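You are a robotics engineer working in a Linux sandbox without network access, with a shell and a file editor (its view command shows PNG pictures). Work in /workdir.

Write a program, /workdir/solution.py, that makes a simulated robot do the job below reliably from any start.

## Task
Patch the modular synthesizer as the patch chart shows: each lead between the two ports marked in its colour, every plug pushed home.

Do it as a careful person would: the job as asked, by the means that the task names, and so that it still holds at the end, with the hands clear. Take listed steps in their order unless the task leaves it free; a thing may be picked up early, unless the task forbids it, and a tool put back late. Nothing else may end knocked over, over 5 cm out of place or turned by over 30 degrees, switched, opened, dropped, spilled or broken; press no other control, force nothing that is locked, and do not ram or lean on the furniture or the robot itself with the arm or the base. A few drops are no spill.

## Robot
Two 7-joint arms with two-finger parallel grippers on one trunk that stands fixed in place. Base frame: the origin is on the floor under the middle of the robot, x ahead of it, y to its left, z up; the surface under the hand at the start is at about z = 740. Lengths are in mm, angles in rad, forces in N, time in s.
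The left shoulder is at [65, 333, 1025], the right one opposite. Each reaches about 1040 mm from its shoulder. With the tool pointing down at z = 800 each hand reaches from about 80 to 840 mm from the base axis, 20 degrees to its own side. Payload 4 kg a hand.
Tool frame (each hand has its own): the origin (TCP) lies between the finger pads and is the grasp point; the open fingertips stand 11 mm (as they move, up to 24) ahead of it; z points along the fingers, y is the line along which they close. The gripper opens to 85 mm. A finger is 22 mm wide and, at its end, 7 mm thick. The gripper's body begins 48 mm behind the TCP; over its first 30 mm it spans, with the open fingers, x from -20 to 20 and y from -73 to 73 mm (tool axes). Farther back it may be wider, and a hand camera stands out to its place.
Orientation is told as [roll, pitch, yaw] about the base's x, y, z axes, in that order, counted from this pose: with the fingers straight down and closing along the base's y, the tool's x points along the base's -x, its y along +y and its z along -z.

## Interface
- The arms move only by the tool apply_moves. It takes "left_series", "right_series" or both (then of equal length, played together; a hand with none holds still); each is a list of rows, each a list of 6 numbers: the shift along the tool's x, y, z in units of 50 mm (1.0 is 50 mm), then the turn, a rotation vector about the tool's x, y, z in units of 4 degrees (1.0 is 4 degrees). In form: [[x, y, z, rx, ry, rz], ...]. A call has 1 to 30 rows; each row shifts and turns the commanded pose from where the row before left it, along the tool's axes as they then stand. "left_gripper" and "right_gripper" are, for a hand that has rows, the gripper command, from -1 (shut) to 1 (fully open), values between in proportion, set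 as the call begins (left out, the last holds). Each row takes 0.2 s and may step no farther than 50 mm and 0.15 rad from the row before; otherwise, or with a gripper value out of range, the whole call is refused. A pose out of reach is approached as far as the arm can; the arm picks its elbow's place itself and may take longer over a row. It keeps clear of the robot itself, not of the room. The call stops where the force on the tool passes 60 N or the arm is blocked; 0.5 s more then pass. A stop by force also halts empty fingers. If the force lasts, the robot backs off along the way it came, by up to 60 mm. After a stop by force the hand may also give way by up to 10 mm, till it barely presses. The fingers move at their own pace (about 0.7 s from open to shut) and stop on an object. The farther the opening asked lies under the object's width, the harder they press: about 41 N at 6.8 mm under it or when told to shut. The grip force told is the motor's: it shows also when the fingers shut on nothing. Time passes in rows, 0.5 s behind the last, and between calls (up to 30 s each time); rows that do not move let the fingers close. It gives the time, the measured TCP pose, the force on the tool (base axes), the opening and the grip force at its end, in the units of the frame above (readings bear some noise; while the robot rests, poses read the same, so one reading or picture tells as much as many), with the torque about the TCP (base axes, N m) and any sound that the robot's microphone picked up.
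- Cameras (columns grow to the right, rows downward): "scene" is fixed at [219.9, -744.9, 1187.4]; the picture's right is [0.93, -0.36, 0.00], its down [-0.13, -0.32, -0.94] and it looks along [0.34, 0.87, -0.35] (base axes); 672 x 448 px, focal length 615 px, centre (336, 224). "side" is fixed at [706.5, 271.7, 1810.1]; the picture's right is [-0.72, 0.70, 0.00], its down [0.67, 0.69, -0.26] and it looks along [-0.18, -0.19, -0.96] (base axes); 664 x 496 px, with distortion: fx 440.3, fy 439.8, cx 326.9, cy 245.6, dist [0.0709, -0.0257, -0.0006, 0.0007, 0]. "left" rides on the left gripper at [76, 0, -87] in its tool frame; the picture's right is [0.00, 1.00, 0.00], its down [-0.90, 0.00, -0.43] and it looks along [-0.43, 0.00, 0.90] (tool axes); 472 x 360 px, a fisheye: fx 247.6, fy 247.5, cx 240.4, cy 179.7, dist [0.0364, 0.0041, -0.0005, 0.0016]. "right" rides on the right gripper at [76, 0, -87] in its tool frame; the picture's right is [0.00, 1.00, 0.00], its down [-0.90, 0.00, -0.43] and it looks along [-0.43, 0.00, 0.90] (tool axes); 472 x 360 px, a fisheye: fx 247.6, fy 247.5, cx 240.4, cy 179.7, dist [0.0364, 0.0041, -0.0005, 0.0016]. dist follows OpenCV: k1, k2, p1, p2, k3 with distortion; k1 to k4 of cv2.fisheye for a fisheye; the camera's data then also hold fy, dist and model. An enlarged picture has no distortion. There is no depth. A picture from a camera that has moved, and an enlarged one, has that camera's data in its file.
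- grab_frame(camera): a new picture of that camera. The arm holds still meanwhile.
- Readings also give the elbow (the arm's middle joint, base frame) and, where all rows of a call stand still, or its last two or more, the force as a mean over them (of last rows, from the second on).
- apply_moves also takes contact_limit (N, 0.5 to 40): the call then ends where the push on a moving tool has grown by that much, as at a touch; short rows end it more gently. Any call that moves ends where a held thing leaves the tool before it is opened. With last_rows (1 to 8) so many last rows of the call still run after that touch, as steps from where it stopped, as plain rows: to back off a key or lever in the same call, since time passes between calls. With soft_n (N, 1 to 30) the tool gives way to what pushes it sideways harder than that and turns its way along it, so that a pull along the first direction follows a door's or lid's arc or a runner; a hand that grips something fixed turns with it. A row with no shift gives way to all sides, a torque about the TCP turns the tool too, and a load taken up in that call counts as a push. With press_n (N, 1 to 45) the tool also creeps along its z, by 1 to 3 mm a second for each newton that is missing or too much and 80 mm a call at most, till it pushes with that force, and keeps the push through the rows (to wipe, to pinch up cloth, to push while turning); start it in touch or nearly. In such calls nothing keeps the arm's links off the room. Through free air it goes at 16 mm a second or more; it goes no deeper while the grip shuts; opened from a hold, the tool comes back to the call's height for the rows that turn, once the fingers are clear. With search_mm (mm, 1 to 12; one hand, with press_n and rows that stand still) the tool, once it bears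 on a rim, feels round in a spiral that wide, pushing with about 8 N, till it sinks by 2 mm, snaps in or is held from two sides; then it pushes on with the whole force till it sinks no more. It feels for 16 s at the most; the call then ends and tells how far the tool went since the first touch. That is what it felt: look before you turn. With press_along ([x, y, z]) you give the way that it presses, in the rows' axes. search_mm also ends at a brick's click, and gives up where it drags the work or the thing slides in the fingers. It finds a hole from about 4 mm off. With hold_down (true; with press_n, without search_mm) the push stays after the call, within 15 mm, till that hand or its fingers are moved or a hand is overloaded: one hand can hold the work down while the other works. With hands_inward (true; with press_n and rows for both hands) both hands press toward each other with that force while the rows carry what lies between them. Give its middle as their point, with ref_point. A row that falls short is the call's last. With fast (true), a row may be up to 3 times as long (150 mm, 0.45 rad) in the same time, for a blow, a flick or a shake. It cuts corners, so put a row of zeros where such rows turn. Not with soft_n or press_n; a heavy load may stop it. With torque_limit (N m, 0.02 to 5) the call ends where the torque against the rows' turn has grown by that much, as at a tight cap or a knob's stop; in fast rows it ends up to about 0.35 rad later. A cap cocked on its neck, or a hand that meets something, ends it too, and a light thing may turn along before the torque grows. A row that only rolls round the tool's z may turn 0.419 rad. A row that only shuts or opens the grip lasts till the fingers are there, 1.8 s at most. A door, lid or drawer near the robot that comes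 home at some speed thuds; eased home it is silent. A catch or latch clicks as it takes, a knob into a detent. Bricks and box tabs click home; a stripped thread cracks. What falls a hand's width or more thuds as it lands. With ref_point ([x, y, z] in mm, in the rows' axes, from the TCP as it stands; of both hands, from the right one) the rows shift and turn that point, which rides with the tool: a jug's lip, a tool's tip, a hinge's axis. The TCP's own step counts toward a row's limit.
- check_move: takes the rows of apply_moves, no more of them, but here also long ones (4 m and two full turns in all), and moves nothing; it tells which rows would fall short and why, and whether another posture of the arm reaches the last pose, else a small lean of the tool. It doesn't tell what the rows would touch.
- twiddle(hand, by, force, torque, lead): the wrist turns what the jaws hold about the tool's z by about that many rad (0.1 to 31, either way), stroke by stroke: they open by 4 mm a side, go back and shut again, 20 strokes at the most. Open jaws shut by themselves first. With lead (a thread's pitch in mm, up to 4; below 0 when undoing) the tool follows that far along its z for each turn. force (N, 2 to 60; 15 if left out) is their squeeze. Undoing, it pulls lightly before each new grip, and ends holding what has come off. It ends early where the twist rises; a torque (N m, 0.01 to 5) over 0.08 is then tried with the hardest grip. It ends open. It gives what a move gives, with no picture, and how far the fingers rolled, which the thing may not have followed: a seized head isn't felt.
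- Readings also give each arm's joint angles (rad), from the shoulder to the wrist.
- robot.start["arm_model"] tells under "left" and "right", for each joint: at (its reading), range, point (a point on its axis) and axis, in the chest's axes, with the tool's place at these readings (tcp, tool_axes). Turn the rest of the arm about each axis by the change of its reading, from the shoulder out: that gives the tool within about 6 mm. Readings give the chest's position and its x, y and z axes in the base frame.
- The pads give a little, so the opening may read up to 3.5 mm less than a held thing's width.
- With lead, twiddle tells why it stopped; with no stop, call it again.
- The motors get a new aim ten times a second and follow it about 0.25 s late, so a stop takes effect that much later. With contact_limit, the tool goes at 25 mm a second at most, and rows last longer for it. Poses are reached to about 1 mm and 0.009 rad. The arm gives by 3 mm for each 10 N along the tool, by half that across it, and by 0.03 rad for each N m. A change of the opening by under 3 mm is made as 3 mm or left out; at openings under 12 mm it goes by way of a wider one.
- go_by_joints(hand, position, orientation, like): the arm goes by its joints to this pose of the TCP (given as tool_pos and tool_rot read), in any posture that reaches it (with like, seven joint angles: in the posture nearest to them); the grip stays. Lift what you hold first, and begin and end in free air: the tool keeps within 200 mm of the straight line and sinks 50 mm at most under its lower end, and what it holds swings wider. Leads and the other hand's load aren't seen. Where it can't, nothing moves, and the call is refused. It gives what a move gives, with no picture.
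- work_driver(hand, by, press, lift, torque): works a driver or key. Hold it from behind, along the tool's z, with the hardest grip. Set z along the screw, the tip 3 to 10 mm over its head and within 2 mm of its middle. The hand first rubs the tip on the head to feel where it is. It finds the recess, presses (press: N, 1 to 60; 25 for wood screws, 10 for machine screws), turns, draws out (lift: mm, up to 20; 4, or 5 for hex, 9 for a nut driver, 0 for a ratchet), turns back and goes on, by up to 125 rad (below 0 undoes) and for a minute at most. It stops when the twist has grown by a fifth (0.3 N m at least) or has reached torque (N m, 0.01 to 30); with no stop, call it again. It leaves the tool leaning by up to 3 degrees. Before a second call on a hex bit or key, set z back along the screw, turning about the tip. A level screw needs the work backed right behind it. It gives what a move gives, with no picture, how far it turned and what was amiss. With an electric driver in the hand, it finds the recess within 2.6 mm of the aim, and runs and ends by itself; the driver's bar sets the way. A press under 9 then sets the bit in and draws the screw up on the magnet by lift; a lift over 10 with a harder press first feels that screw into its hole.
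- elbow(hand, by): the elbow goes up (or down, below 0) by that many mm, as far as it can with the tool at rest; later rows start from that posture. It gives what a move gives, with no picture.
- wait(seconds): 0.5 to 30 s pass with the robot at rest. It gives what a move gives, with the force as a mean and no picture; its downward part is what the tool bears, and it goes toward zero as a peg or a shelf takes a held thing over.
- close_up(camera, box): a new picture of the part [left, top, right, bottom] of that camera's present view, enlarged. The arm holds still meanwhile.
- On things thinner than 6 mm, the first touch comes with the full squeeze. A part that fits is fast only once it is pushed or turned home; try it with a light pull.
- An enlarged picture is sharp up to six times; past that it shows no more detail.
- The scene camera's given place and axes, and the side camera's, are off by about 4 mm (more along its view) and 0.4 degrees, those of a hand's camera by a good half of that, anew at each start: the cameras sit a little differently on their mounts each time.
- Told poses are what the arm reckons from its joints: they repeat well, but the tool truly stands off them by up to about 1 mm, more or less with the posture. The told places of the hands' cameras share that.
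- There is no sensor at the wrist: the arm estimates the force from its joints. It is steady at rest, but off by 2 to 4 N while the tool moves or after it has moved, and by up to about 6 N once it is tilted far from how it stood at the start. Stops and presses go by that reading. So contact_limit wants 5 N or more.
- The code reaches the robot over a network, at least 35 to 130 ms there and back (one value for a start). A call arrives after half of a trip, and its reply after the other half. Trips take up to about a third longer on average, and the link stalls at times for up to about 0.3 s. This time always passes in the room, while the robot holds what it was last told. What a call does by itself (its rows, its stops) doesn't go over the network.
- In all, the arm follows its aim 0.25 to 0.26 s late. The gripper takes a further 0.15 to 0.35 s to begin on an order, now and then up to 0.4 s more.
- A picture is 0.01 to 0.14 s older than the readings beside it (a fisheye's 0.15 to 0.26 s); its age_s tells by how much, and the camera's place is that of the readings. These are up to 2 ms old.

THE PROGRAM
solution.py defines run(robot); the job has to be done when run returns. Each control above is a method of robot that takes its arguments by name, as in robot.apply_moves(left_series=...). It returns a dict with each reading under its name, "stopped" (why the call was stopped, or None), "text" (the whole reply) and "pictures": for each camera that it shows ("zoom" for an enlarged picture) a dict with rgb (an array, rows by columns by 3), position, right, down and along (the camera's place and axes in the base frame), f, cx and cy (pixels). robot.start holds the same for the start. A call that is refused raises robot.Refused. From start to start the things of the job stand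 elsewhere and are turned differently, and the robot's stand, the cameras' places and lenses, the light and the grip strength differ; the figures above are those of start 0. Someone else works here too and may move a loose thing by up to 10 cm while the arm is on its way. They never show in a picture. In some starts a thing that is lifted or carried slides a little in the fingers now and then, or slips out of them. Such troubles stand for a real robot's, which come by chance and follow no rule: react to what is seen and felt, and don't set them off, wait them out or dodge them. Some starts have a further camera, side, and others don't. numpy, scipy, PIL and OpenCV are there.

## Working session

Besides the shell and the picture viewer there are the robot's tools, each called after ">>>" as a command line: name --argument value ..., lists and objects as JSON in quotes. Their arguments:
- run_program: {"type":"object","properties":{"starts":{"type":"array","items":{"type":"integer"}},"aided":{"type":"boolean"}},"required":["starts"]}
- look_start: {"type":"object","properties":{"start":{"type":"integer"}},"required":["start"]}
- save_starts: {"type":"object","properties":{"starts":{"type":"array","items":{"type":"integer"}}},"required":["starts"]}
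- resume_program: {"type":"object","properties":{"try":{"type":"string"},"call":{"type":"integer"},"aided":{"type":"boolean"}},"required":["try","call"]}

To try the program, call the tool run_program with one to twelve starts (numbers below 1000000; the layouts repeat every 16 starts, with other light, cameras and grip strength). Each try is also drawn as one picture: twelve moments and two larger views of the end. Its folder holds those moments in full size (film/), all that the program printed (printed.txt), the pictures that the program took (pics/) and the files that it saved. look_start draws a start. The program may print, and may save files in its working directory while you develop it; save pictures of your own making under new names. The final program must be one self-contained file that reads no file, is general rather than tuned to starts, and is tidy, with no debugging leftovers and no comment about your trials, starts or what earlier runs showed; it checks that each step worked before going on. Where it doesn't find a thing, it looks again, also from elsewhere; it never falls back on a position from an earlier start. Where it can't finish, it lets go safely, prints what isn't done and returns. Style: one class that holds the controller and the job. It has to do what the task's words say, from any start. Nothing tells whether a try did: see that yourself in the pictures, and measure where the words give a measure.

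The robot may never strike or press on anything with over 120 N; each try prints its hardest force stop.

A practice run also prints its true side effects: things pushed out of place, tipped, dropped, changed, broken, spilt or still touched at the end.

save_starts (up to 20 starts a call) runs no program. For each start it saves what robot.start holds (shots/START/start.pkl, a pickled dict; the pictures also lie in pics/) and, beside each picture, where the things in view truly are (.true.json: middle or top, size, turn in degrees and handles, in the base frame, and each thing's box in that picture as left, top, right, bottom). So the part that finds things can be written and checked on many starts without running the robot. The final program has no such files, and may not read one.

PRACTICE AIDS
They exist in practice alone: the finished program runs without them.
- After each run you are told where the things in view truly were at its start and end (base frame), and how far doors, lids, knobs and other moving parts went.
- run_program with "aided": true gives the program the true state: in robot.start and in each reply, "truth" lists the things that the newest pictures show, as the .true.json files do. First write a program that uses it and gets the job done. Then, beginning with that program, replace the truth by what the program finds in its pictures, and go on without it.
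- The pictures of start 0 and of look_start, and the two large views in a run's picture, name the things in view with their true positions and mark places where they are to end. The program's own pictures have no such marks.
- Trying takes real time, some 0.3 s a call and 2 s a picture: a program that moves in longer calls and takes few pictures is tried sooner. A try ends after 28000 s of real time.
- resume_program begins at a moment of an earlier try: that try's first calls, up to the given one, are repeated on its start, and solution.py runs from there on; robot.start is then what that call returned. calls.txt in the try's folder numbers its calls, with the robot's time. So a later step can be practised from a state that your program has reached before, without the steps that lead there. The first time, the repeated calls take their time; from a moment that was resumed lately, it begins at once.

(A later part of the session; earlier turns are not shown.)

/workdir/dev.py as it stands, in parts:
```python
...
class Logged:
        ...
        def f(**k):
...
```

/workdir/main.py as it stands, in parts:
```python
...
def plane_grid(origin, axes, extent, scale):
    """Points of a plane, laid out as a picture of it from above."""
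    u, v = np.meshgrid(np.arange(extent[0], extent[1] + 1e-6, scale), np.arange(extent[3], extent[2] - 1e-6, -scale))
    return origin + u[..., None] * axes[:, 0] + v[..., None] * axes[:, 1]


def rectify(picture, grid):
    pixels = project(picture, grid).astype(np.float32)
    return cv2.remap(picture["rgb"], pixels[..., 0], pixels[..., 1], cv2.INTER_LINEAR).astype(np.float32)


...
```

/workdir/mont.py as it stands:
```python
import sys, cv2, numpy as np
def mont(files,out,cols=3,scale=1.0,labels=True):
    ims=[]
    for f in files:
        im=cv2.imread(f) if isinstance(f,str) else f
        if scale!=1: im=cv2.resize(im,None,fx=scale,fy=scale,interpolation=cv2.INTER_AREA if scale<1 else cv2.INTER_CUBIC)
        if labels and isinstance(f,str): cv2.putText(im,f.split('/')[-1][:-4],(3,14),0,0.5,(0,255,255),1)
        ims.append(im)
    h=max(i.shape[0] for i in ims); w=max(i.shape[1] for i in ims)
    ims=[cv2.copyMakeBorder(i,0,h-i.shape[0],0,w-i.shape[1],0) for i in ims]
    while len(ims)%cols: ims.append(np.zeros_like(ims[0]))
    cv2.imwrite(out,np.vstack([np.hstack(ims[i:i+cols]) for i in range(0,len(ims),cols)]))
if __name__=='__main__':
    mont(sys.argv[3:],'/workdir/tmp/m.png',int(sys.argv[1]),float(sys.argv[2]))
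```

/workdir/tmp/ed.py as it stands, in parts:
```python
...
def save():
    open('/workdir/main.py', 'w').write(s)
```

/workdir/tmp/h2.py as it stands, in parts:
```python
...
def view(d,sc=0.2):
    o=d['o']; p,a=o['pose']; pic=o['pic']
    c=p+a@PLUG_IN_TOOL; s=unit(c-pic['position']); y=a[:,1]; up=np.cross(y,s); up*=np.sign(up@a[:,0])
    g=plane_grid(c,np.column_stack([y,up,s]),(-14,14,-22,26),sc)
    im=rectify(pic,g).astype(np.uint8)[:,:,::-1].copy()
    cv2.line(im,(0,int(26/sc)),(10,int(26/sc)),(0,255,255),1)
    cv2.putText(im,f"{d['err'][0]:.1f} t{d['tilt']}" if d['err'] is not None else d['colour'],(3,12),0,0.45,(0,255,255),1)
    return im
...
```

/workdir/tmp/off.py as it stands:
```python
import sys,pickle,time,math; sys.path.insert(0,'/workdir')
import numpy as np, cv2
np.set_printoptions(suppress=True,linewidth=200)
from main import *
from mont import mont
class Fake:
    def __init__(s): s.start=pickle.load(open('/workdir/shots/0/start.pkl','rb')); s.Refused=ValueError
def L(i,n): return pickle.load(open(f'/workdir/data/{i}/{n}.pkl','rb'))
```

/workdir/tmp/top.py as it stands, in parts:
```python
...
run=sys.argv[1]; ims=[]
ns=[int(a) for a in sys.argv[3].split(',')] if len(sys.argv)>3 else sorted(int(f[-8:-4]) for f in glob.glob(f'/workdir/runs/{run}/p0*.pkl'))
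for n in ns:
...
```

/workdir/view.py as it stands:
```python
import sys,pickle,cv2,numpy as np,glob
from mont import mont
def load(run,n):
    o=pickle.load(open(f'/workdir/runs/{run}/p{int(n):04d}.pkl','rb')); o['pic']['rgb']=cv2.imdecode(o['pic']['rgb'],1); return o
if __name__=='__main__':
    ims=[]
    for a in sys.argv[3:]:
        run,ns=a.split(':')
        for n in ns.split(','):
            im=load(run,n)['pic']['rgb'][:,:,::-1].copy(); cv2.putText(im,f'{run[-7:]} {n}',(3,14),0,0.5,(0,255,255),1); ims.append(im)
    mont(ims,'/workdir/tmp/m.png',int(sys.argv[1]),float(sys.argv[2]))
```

```bash
cd /workdir; cat > all.sh <<'E'
#!/bin/bash
ns=$(ls runs/$1/p0*.pkl | sed 's/.*p0*\([0-9]*\).pkl/\1/' | tr '\n' ',' | sed 's/,$//'); echo $ns; python3 view.py ${2:-5} ${3:-0.7} $1:$ns
E
chmod +x all.sh; ./all.sh 051_start8014
```

```text
4,6,8,10,12,14,16,18,20
```

View /workdir/tmp/m.png

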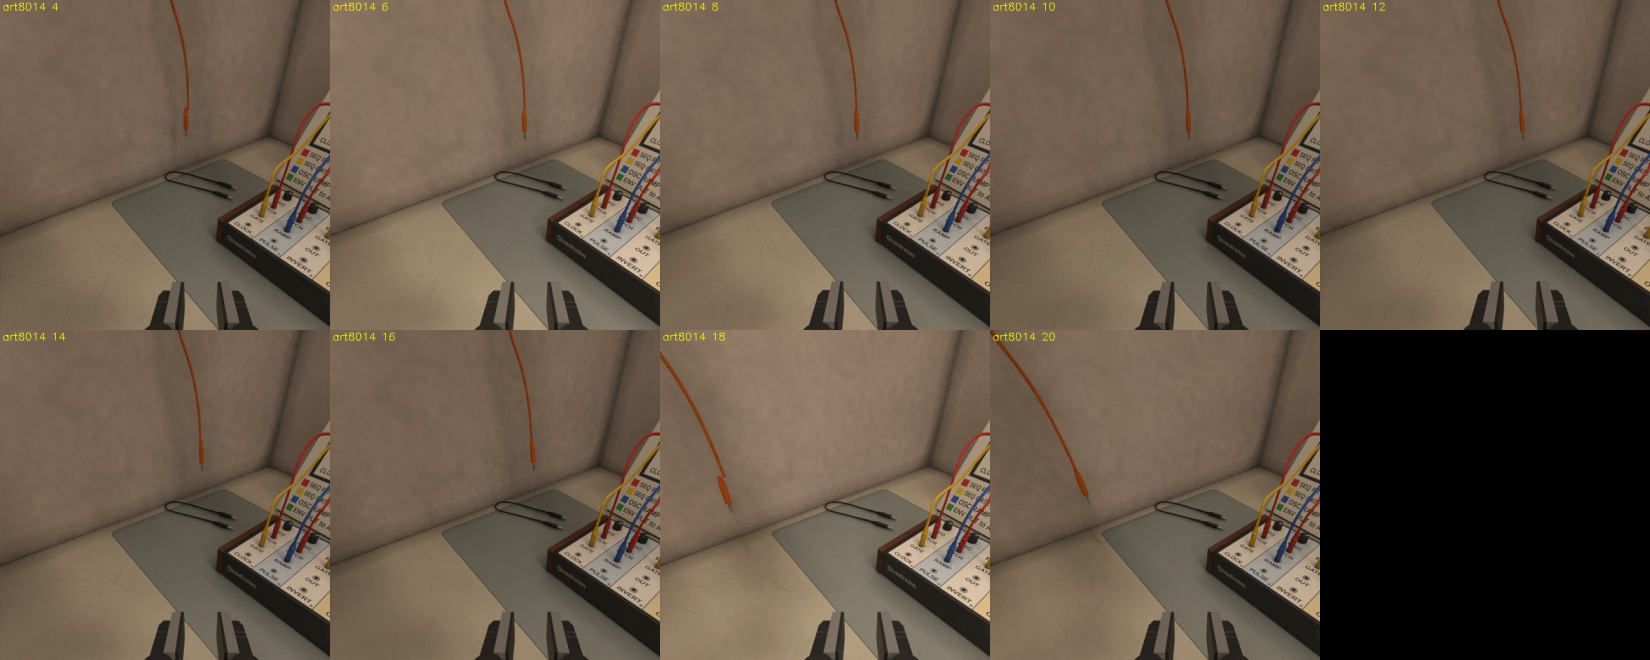

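```bash
cd /workdir; sed -n 380,390p runs/049_start8014/calls.txt | cut -c1-260; python3 - <<'E'
from PIL import Image
im=[Image.open(f'runs/049_start8014/film/{n}.png') for n in ('04_505s','05_781s','06_1067s')]
print(im[0].size)
o=Image.new('RGB',(1500,600))
for i,a in enumerate(im): o.paste(a.crop((80,190,330,310)).resize((500,240),Image.LANCZOS),(i*500,0))
o.crop((0,0,1500,240)).save('tmp/m.png')
E
```

```text
380 696.9 s apply_moves
381 698.3 s apply_moves
382 700.4 s apply_moves
383 704.2 s apply_moves
384 707.3 s go_by_joints
385 719.3 s go_by_joints
386 722.8 s go_by_joints
387 724.1 s apply_moves
388 724.2 s close_up
389 725.6 s apply_moves
390 725.6 s close_up
(640, 400)
```

View /workdir/tmp/m.png

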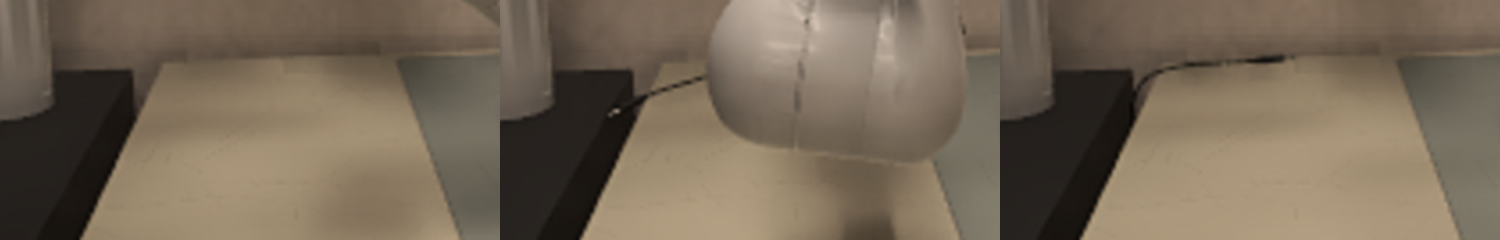

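```bash
cd /workdir; python3 mkres.py 049_start8014 383 "['orange','green','black']" "def scene():
    o = P.robot.close_up(camera='scene', box=[180, 40, 480, 300]); cv2.imwrite(f's{P.robot.n:03d}.png', o['pictures']['zoom']['rgb'][:, :, ::-1])
scene()
P.swing('right', [400, 90, 900], pointing(52, 25))
box = around(np.array([620, 400, 800.]), [230, 100, 90])
p, a = P.pose('left'); P.zoom('right', box)
for _ in range(3):
    P.play({'left': [[0, 0, s * 0.6, 0, 0, 0] for s in (1, -1) * 3]}); P.zoom('right', box)
P.swing('left', [420, 318, 1165], a); P.zoom('right', box)
for _ in range(3): P.call('wait', seconds=20); P.zoom('right', box)"
```

```text
(no output)
```

>>> resume_program --try "049_start8014" --call 383

```text
start 8014: the program ran to its end; ended at 784 s after 19 calls; force stops 0; side effects: ms orange a is still touched; picture: runs/052_start8014/film.png
truly, at the start (base frame, mm): red lead middle [496.0, 397.0, 742.0]; red plug middle [491.0, 301.0, 744.0], turned 45.0 degrees; red plug middle [530.0, 308.0, 744.0], turned 153.0 degrees; yellow lead middle [457.0, -169.0, 742.0]; yellow plug middle [446.0, -74.0, 744.0], turned 150.0 degrees; yellow plug middle [486.0, -78.0, 744.0], turned 21.0 degrees; blue lead middle [450.0, 327.0, 742.0]; blue plug middle [433.0, 232.0, 744.0], turned 38.0 degrees; blue plug middle [473.0, 234.0, 744.0], turned 146.0 degrees; green lead middle [624.0, -216.0, 742.0]; green plug middle [596.0, -125.0, 744.0], turned 132.0 degrees; green plug middle [636.0, -121.0, 744.0], turned 25.0 degrees; orange lead middle [657.0, 408.0, 743.0]; orange plug middle [621.0, 318.0, 744.0], turned 166.0 degrees; orange plug middle [660.0, 314.0, 745.0], turned -173.0 degrees; purple lead middle [675.0, -232.0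, 744.0]
truly, at the end (base frame, mm): red lead middle [683.0, 196.0, 881.0]; red plug middle [657.0, 163.0, 801.0], turned -145.0 degrees; red plug middle [654.0, 211.0, 801.0], turned 134.0 degrees; yellow lead middle [662.0, 167.0, 884.0]; yellow plug middle [621.0, 209.0, 801.0], turned -28.0 degrees; yellow plug middle [660.0, 115.0, 800.0], turned 55.0 degrees; blue lead middle [666.0, 122.0, 884.0]; blue plug middle [624.0, 161.0, 800.0], turned -144.0 degrees; blue plug middle [663.0, 68.0, 801.0], turned 174.0 degrees; green lead middle [624.0, -216.0, 742.0]; green plug middle [596.0, -125.0, 744.0], turned 132.0 degrees; green plug middle [636.0, -121.0, 744.0], turned 27.0 degrees; orange lead middle [432.0, 396.0, 1029.0]; orange plug middle [421.0, 319.0, 1144.0], turned 152.0 degrees; orange plug middle [451.0, 400.0, 866.0], turned 58.0 degrees; purple lead middle [667.0, 20.0, 874.0]
seated 8 sim 783.9 real 85
```

```bash
cd /workdir; ./all.sh 052_start8014; python3 -c "
from PIL import Image
a=Image.open('tmp/m.png'); b=Image.open('runs/052_start8014/s001.png'); o=Image.new('RGB',(a.width,a.height+b.height)); o.paste(a,(0,0)); o.paste(b,(0,a.height)); o.save('tmp/m.png')"
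```

```text
3,5,7,9,11,13,15,17
```

View /workdir/tmp/m.png

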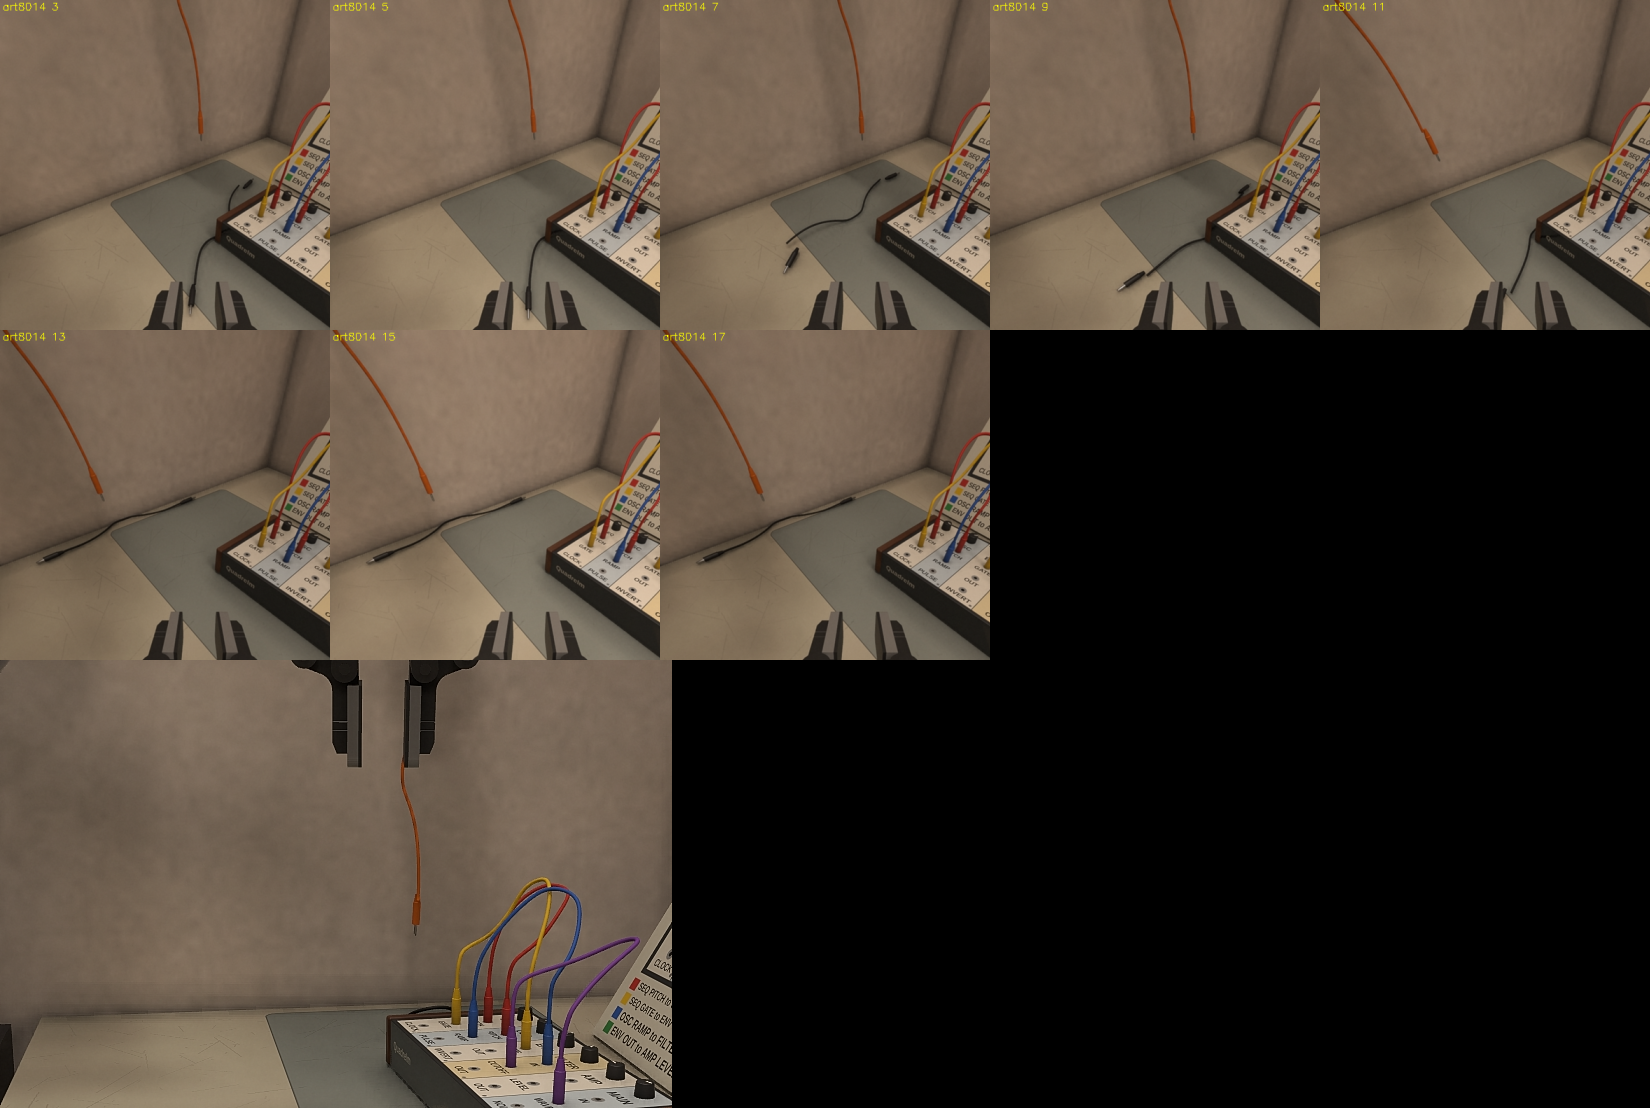

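```bash
cd /workdir; for r in 049_start8012 049_start8006 046_start7005 046_start7004 039_start6004 039_start6006 039_start6022 039_start6012; do echo == $r; awk '/## STEP .* .*left.: None, .right.: None/{c=$3} /close_up/{n=$1} /## lying .* 100 /{printf "%s:%s ", c, n} /## touch/{t=1;next} t&&/^[0-9]/{printf "(g%s) ", $1; t=0} /TROUBLE/{printf "T "}' runs/$r/log.txt | cut -c1-330; echo; done
```

```text
== 049_start8012
red:49 (g57) yellow:132 (g140) blue:215 (g223) T purple:324 (g332) T orange:400 (g408) T green:495 (g503) T black:582 (g595) T black:610 (g623) T black:638 (g646) 

== 049_start8006
red:37 (g45) yellow:119 (g127) blue:199 (g207) purple:279 (g287) orange:359 (g368) T T T T T T T T T T T T T T T T T T T T T T T T T T T T T T T T T T T T 

== 046_start7005
red:36 (g44) yellow:127 (g135) blue:215 (g223) purple:304 (g312) orange:384 T orange:395 (g403) green:473 (g481) T black:565 (g573) 

== 046_start7004
red:37 (g46) yellow:127 (g135) blue:223 (g231) purple:309 (g317) orange:393 (g401) green:477 (g485) T black:592 (g605) T black:650 (g663) T T T T T T T T T T T T T T T T 

== 039_start6004
red:37 (g45) yellow:120 (g128) blue:212 (g220) purple:292 (g301) orange:379 (g387) T green:465 T green:474 T green:483 (g492) T green:504 T green:513 T black:516 (g524) green:618 T green:627 T green:636 T green:645 T green:654 T 

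== 039_start6006
red:37 (g45) yellow:119 (g127) blue:199 (g207) purple:279 (g287) orange:359 (g367) T T T T (g424) T orange:436 (g445) green:513 (g522) T black:600 (g608) 

== 039_start6022
red:37 (g45) yellow:126 (g134) blue:212 (g220) purple:298 (g306) orange:378 (g386) green:459 (g468) T black:546 (g559) T black:584 (g597) T black:621 (g634) T black:643 (g656) T black:666 (g674) 

== 039_start6012
red:37 (g45) yellow:121 (g129) blue:204 (g212) purple:286 (g294) orange:365 (g373) green:442 (g451) T black:530 (g543) T black:570 (g583) T black:593 T black:603 T black:613 (g626) T black:652 (g660) 
```

```bash
cd /workdir; python3 view.py 3 1.2 049_start8012:400 046_start7004:393 049_start8006:359,119 046_start7005:215,384 039_start6004:292,465 049_start8014:373; grep -n "STEP\|TROUBLE\|DROP" runs/049_start8006/log.txt | sed -n 25,50p
```

```text
465:## STEP orange {'left': None, 'right': None}
489:## STEP orange {'left': 'across', 'right': None}
504:## STEP orange {'left': 'across', 'right': 'upright'}
510:## STEP orange {'left': None, 'right': 'upright'}
523:## STEP orange {'left': 'upright', 'right': 'upright'}
547:## STEP orange {'left': None, 'right': 'upright'}
570:## STEP green {'left': None, 'right': None}
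576:## TROUBLE the green lead is no longer where it was
577:## STEP green {'left': None, 'right': None}
603:## TROUBLE the green lead was not found on the table
604:## STEP green {'left': None, 'right': None}
630:## TROUBLE the green lead was not found on the table
631:## STEP green {'left': None, 'right': None}
657:## TROUBLE the green lead was not found on the table
658:## STEP green {'left': None, 'right': None}
684:## TROUBLE the green lead was not found on the table
685:## STEP green {'left': None, 'right': None}
711:## TROUBLE the green lead was not found on the table
712:## STEP black {'left': None, 'right': None}
716:## TROUBLE the black lead is no longer where it was
717:## STEP black {'left': None, 'right': None}
751:## TROUBLE the black lead is no longer where it was
752:## STEP black {'left': None, 'right': None}
786:## TROUBLE the black lead is no longer where it was
787:## STEP black {'left': None, 'right': None}
821:## TROUBLE the black lead is no longer where it was
```

View /workdir/tmp/m.png

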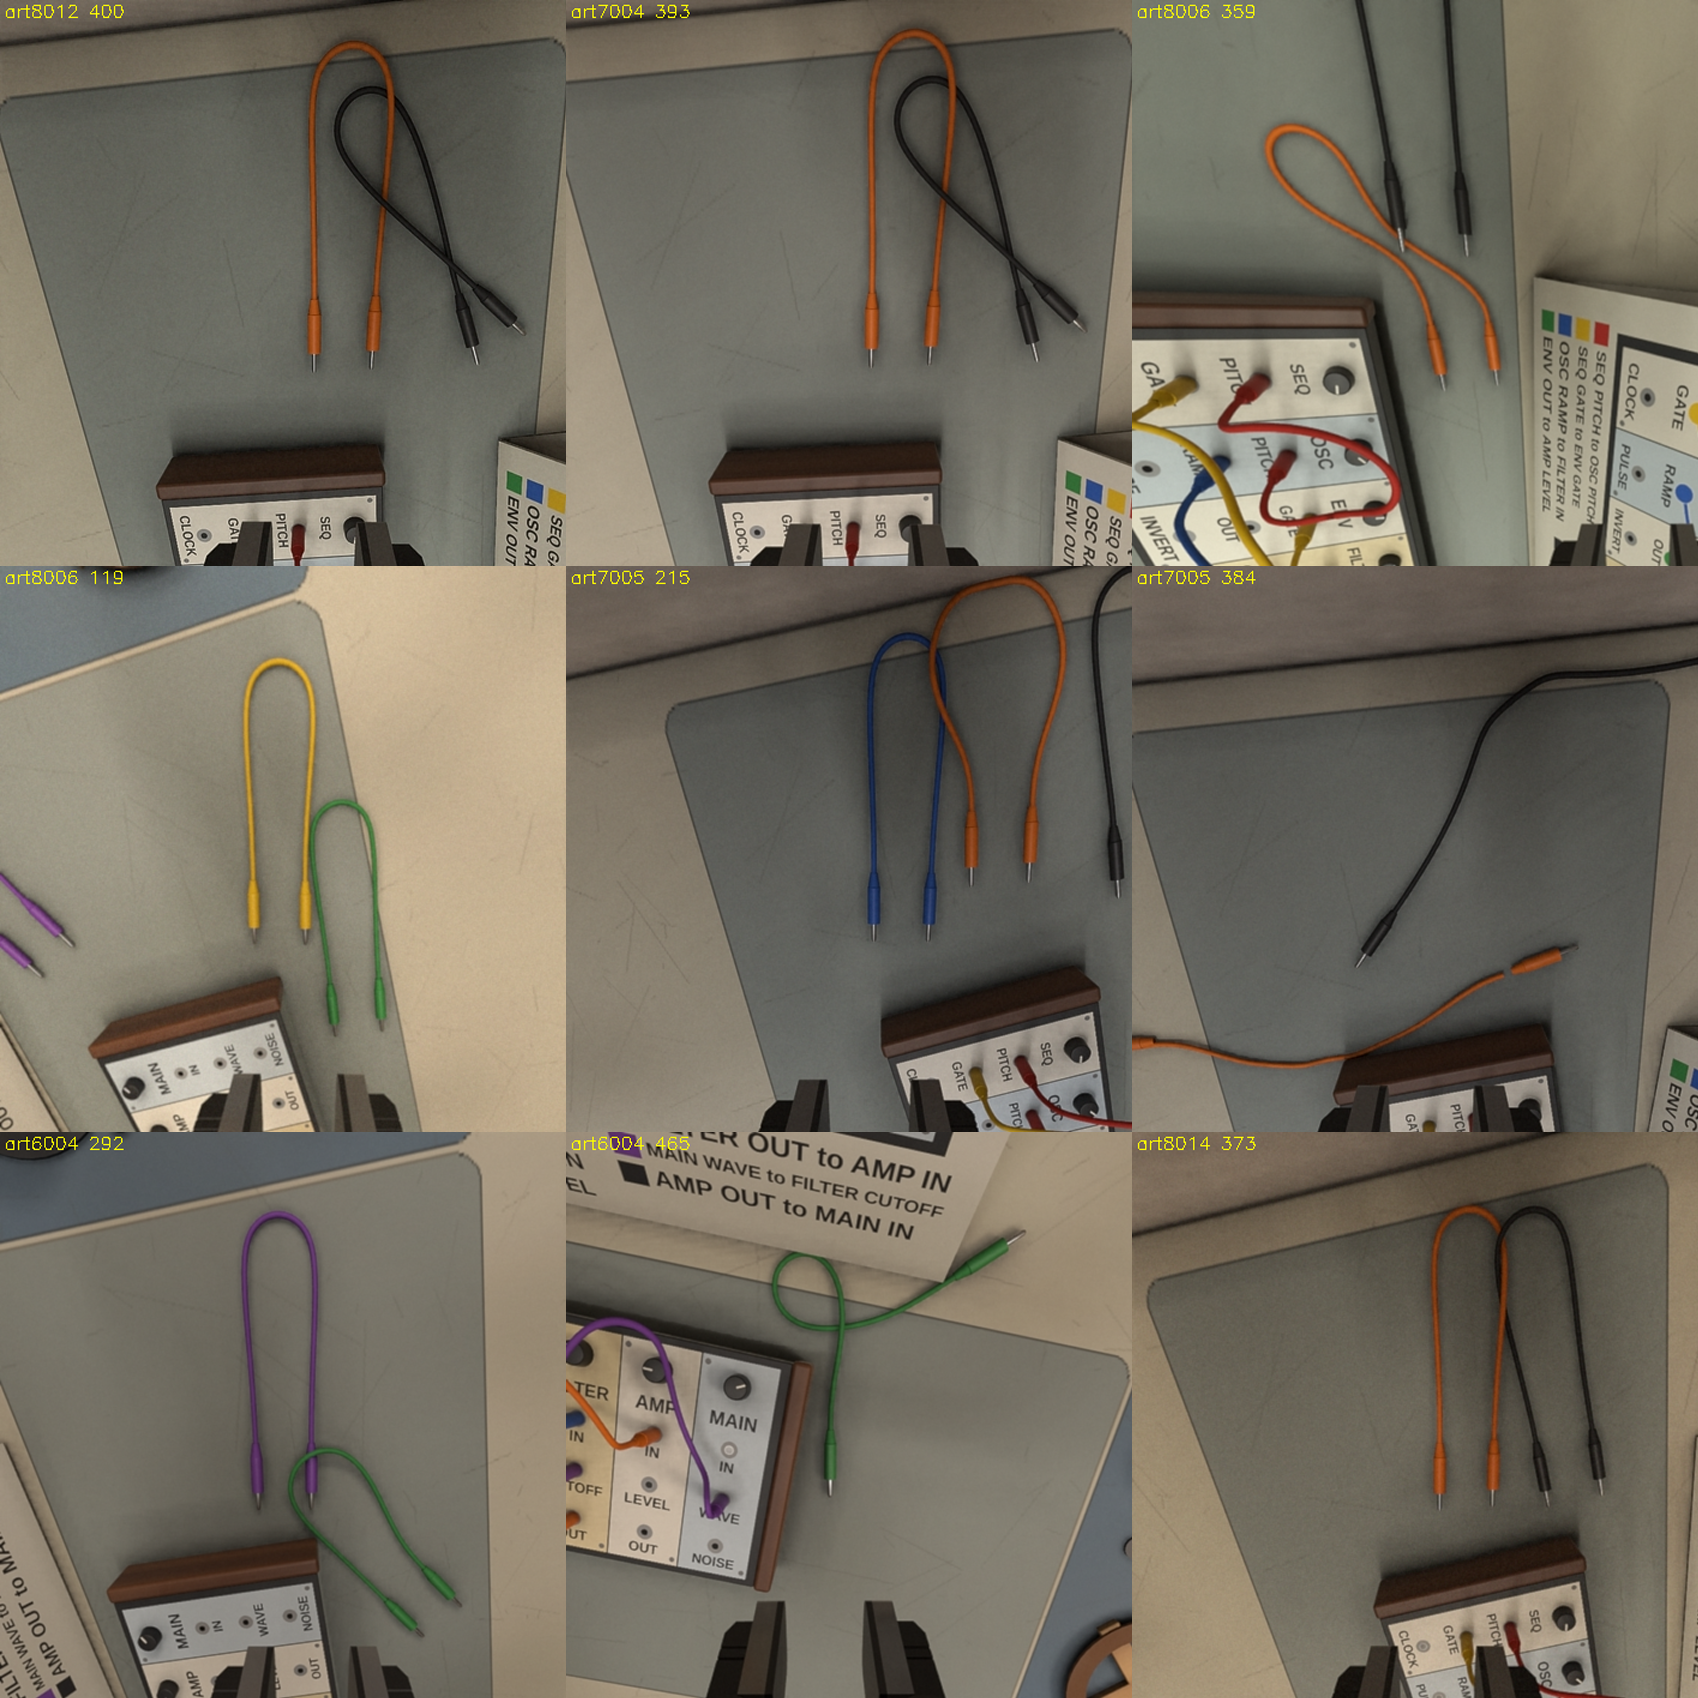

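```bash
cd /workdir; grep -A1 "^408 " runs/049_start8012/log.txt | cut -c1-150; cat > tmp/tops.py <<'E'
"""tops.py run cols [x0,x1,y0,y1] [scale]: every picture of a run laid on the table, from above"""
from off import *
from view import load
import glob
run=sys.argv[1]; ims=[]; ext=eval(sys.argv[3]) if len(sys.argv)>3 else (330,900,150,560); sc=float(sys.argv[4]) if len(sys.argv)>4 else 1.5
for n in sorted(int(f[-8:-4]) for f in glob.glob(f'/workdir/runs/{run}/p0*.pkl')):
    pic=load(run,n)['pic']
    im=rectify(pic,plane_grid(np.array([0,0,742.]),np.eye(3),ext,sc)).astype(np.uint8)[:,:,::-1].copy()
    cv2.putText(im,f'{n}',(3,14),0,0.5,(0,255,255),1); ims.append(im)
mont(ims,'/workdir/tmp/m.png',int(sys.argv[2]),1.0)
E
python3 mkres.py 049_start8012 408 "['orange','green','black']" "P.swing('right', [370, 130, 940], pointing(50, 35))
box = around(np.array([640, 400, 780.]), [200, 100, 40])
p, a = P.pose('left'); P.zoom('right', box)
P.move('left', p + 15 * UP, a, step=8)
for x in (60, 120, 180, 240):
    P.move('left', p + [-x, 0, 15], a, step=15); P.zoom('right', box)
for z in (80, 160, 240, 320, 400):
    P.move('left', p + [-240, 0, z], a, step=25); P.zoom('right', box)
for _ in range(2): P.call('wait', seconds=10); P.zoom('right', box)"
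```

```text
408 t790 apply |l n1 [682.  374.8 766.4] w8.8 F[ 3. -2. -1.] q[ 0.1  1.1  0.5  1.1  2.6 -1.1  2. ] el[ 424.  283. 1230.] 
409 t792 apply |l n8 [682.4 376.  826.6] w8.8 F[ 4. -1. -2.] q[ 0.1  1.   0.5  1.1  2.7 -1.2  2. ] el[ 408.  284. 1258.] 
```

>>> resume_program --try "049_start8012" --call 408

```text
start 8012: the program ran to its end; ended at 841 s after 27 calls; force stops 0; side effects: ms orange a is still touched; picture: runs/053_start8012/film.png
truly, at the start (base frame, mm): red lead middle [467.0, 415.0, 742.0]; red plug middle [452.0, 321.0, 744.0], turned 39.0 degrees; red plug middle [492.0, 323.0, 744.0], turned 147.0 degrees; yellow lead middle [527.0, -167.0, 742.0]; yellow plug middle [542.0, -72.0, 744.0], turned 134.0 degrees; yellow plug middle [579.0, -87.0, 744.0], turned 6.0 degrees; blue lead middle [611.0, 434.0, 742.0]; blue plug middle [572.0, 347.0, 744.0], turned 24.0 degrees; blue plug middle [611.0, 339.0, 744.0], turned 132.0 degrees; green lead middle [700.0, -182.0, 742.0]; green plug middle [655.0, -98.0, 744.0], turned 171.0 degrees; green plug middle [693.0, -87.0, 744.0], turned 43.0 degrees; orange lead middle [710.0, 466.0, 743.0]; orange plug middle [681.0, 374.0, 744.0], turned 174.0 degrees; orange plug middle [720.0, 372.0, 744.0], turned 173.0 degrees; purple lead middle [780.0, -167.0, 742.0]
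truly, at the end (base frame, mm): red lead middle [694.0, 228.0, 875.0]; red plug middle [659.0, 252.0, 801.0], turned -164.0 degrees; red plug middle [658.0, 204.0, 801.0], turned 167.0 degrees; yellow lead middle [674.0, 209.0, 875.0]; yellow plug middle [657.0, 156.0, 801.0], turned -30.0 degrees; yellow plug middle [626.0, 252.0, 801.0], turned 12.0 degrees; blue lead middle [664.0, 160.0, 883.0]; blue plug middle [656.0, 108.0, 801.0], turned -148.0 degrees; blue plug middle [625.0, 204.0, 800.0], turned 145.0 degrees; green lead middle [700.0, -182.0, 742.0]; green plug middle [655.0, -98.0, 744.0], turned 171.0 degrees; green plug middle [693.0, -87.0, 744.0], turned 43.0 degrees; orange lead middle [439.0, 449.0, 1030.0]; orange plug middle [442.0, 374.0, 1144.0], turned 176.0 degrees; orange plug middle [453.0, 455.0, 867.0], turned 79.0 degrees; purple lead middle [658.0, 57.0, 872.0]
seated 8 sim 840.2 real 60
```

```bash
cd /workdir; ./all.sh 053_start8012 4 0.85
```

```text
2,5,7,9,11,13,15,17,19,21,23,25
```

View /workdir/tmp/m.png

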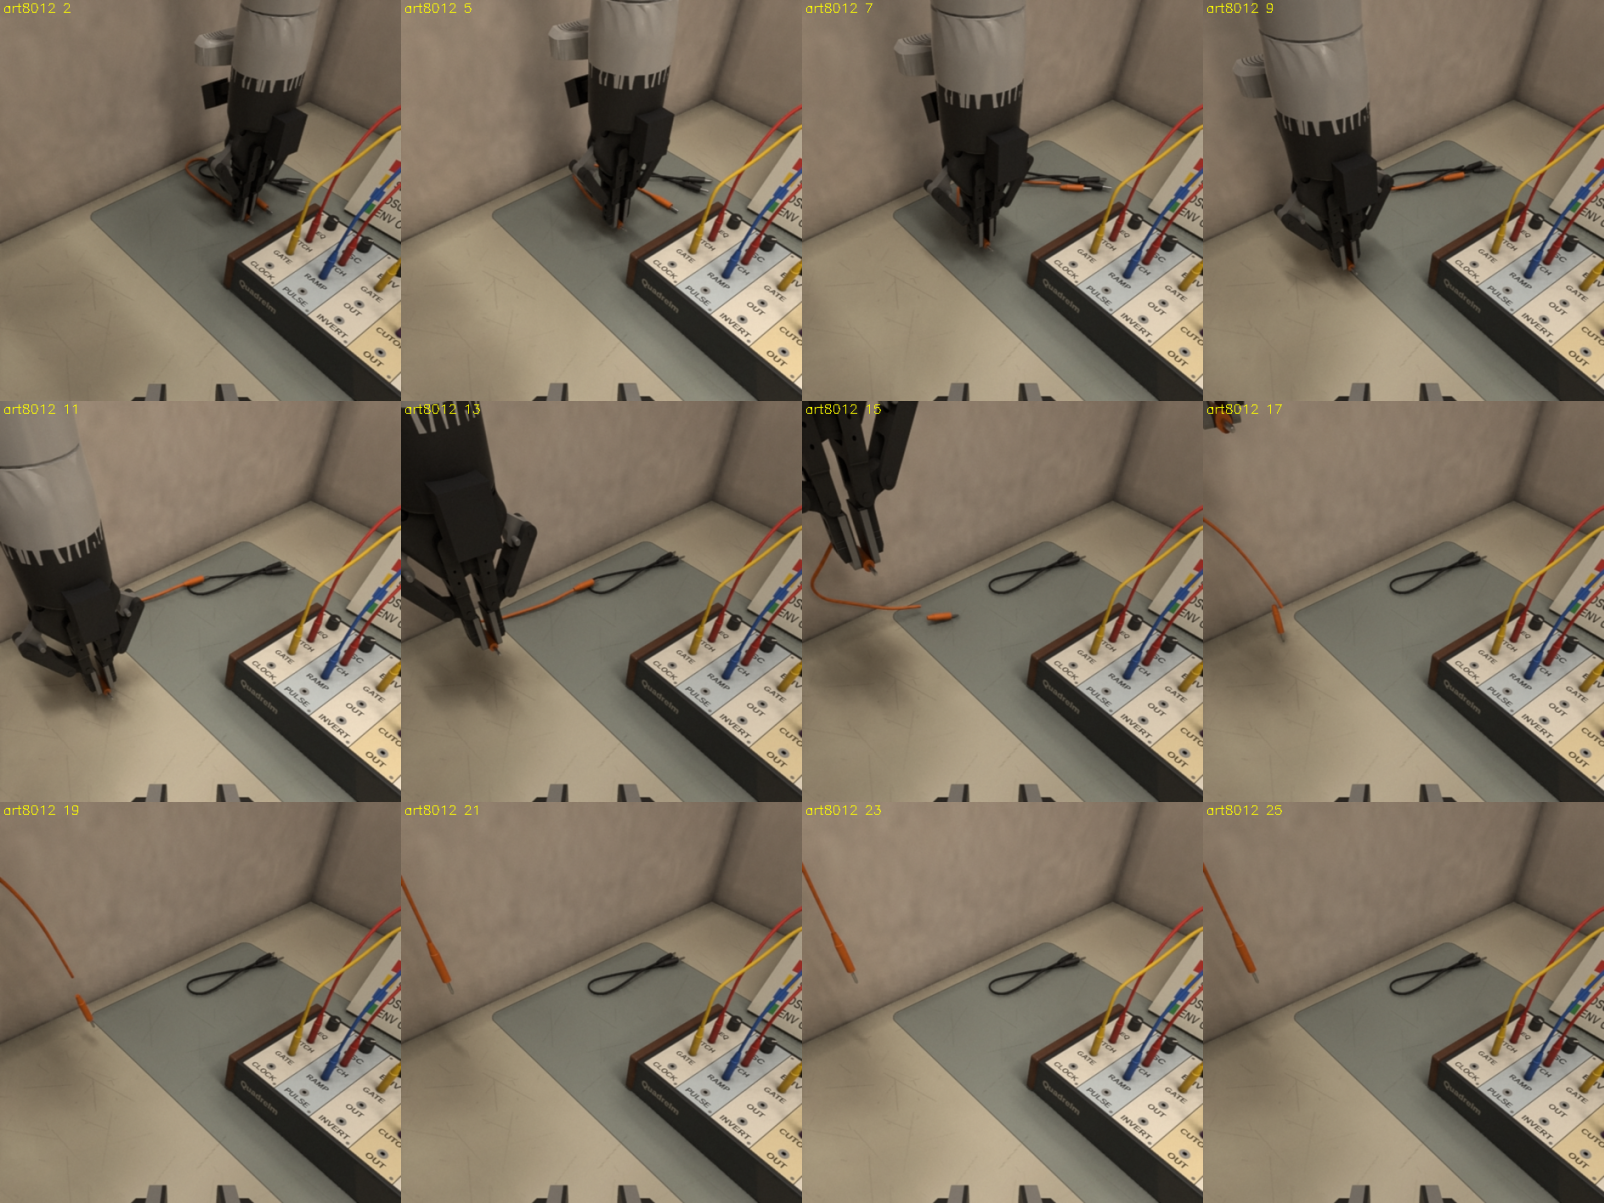

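```bash
cd /workdir; sed -n 570,760p runs/049_start8006/log.txt | grep -v "go_by" | cut -c1-150 | awk 'NR<22 || NR>78' | head -60; python3 - <<'E'
from PIL import Image
import glob
fs=sorted(glob.glob('runs/049_start8006/film/*.png'))[:8]
o=Image.new('RGB',(1600,600))
for i,f in enumerate(fs): o.paste(Image.open(f).crop((200,130,640,400)).resize((400,300),Image.LANCZOS),(i%4*400,i//4*300))
o.save('tmp/m2.png'); print(fs)
E
```

```text
## STEP green {'left': None, 'right': None}
440 close_up {'camera': 'right', 'box': [126, 8, 339, 216]}
## TROUBLE the green lead is no longer where it was
## STEP green {'left': None, 'right': None}
443 grab_frame {'camera': 'left'}
## wall 499.6715174342759 397.0 card [917.9  78.2 881.1]
446 grab_frame {'camera': 'right'}
449 grab_frame {'camera': 'left'}
452 grab_frame {'camera': 'right'}
455 grab_frame {'camera': 'left'}
458 grab_frame {'camera': 'right'}
461 grab_frame {'camera': 'left'}
464 grab_frame {'camera': 'right'}
## TROUBLE the green lead was not found on the table
## STEP green {'left': None, 'right': None}
467 grab_frame {'camera': 'left'}
## wall 499.6715174342759 397.0 card [917.9  78.2 881.1]
470 grab_frame {'camera': 'right'}
473 grab_frame {'camera': 'left'}
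476 grab_frame {'camera': 'right'}
479 grab_frame {'camera': 'left'}
587 close_up {'camera': 'right', 'box': [57, 0, 153, 70]}
## lying black 60 0.72 [ 957.5 -394.2  744.5] no truth; 0.53 [ 958.8 -357.3  744.5] no truth;
588 close_up {'camera': 'right', 'box': [161, 159, 268, 251]}
590 close_up {'camera': 'right', 'box': [97, 15, 294, 218]}
## TROUBLE the black lead is no longer where it was
## STEP black {'left': None, 'right': None}
593 grab_frame {'camera': 'left'}
## wall 500.6715174342759 398.0 card [917.9  78.2 881.1]
596 grab_frame {'camera': 'right'}
## lying black 290 0.49 [ 668.7 -318.8  744.5] no truth; 0.48 [ 589.8 -318.2  744.5] no truth;
['runs/049_start8006/film/00_0s.png', 'runs/049_start8006/film/01_94s.png', 'runs/049_start8006/film/02_163s.png', 'runs/049_start8006/film/03_322s.png', 'runs/049_start8006/film/04_620s.png', 'runs/049_start8006/film/05_855s.png', 'runs/049_start8006/film/06_1181s.png', 'runs/049_start8006/film/07_1462s.png']
```

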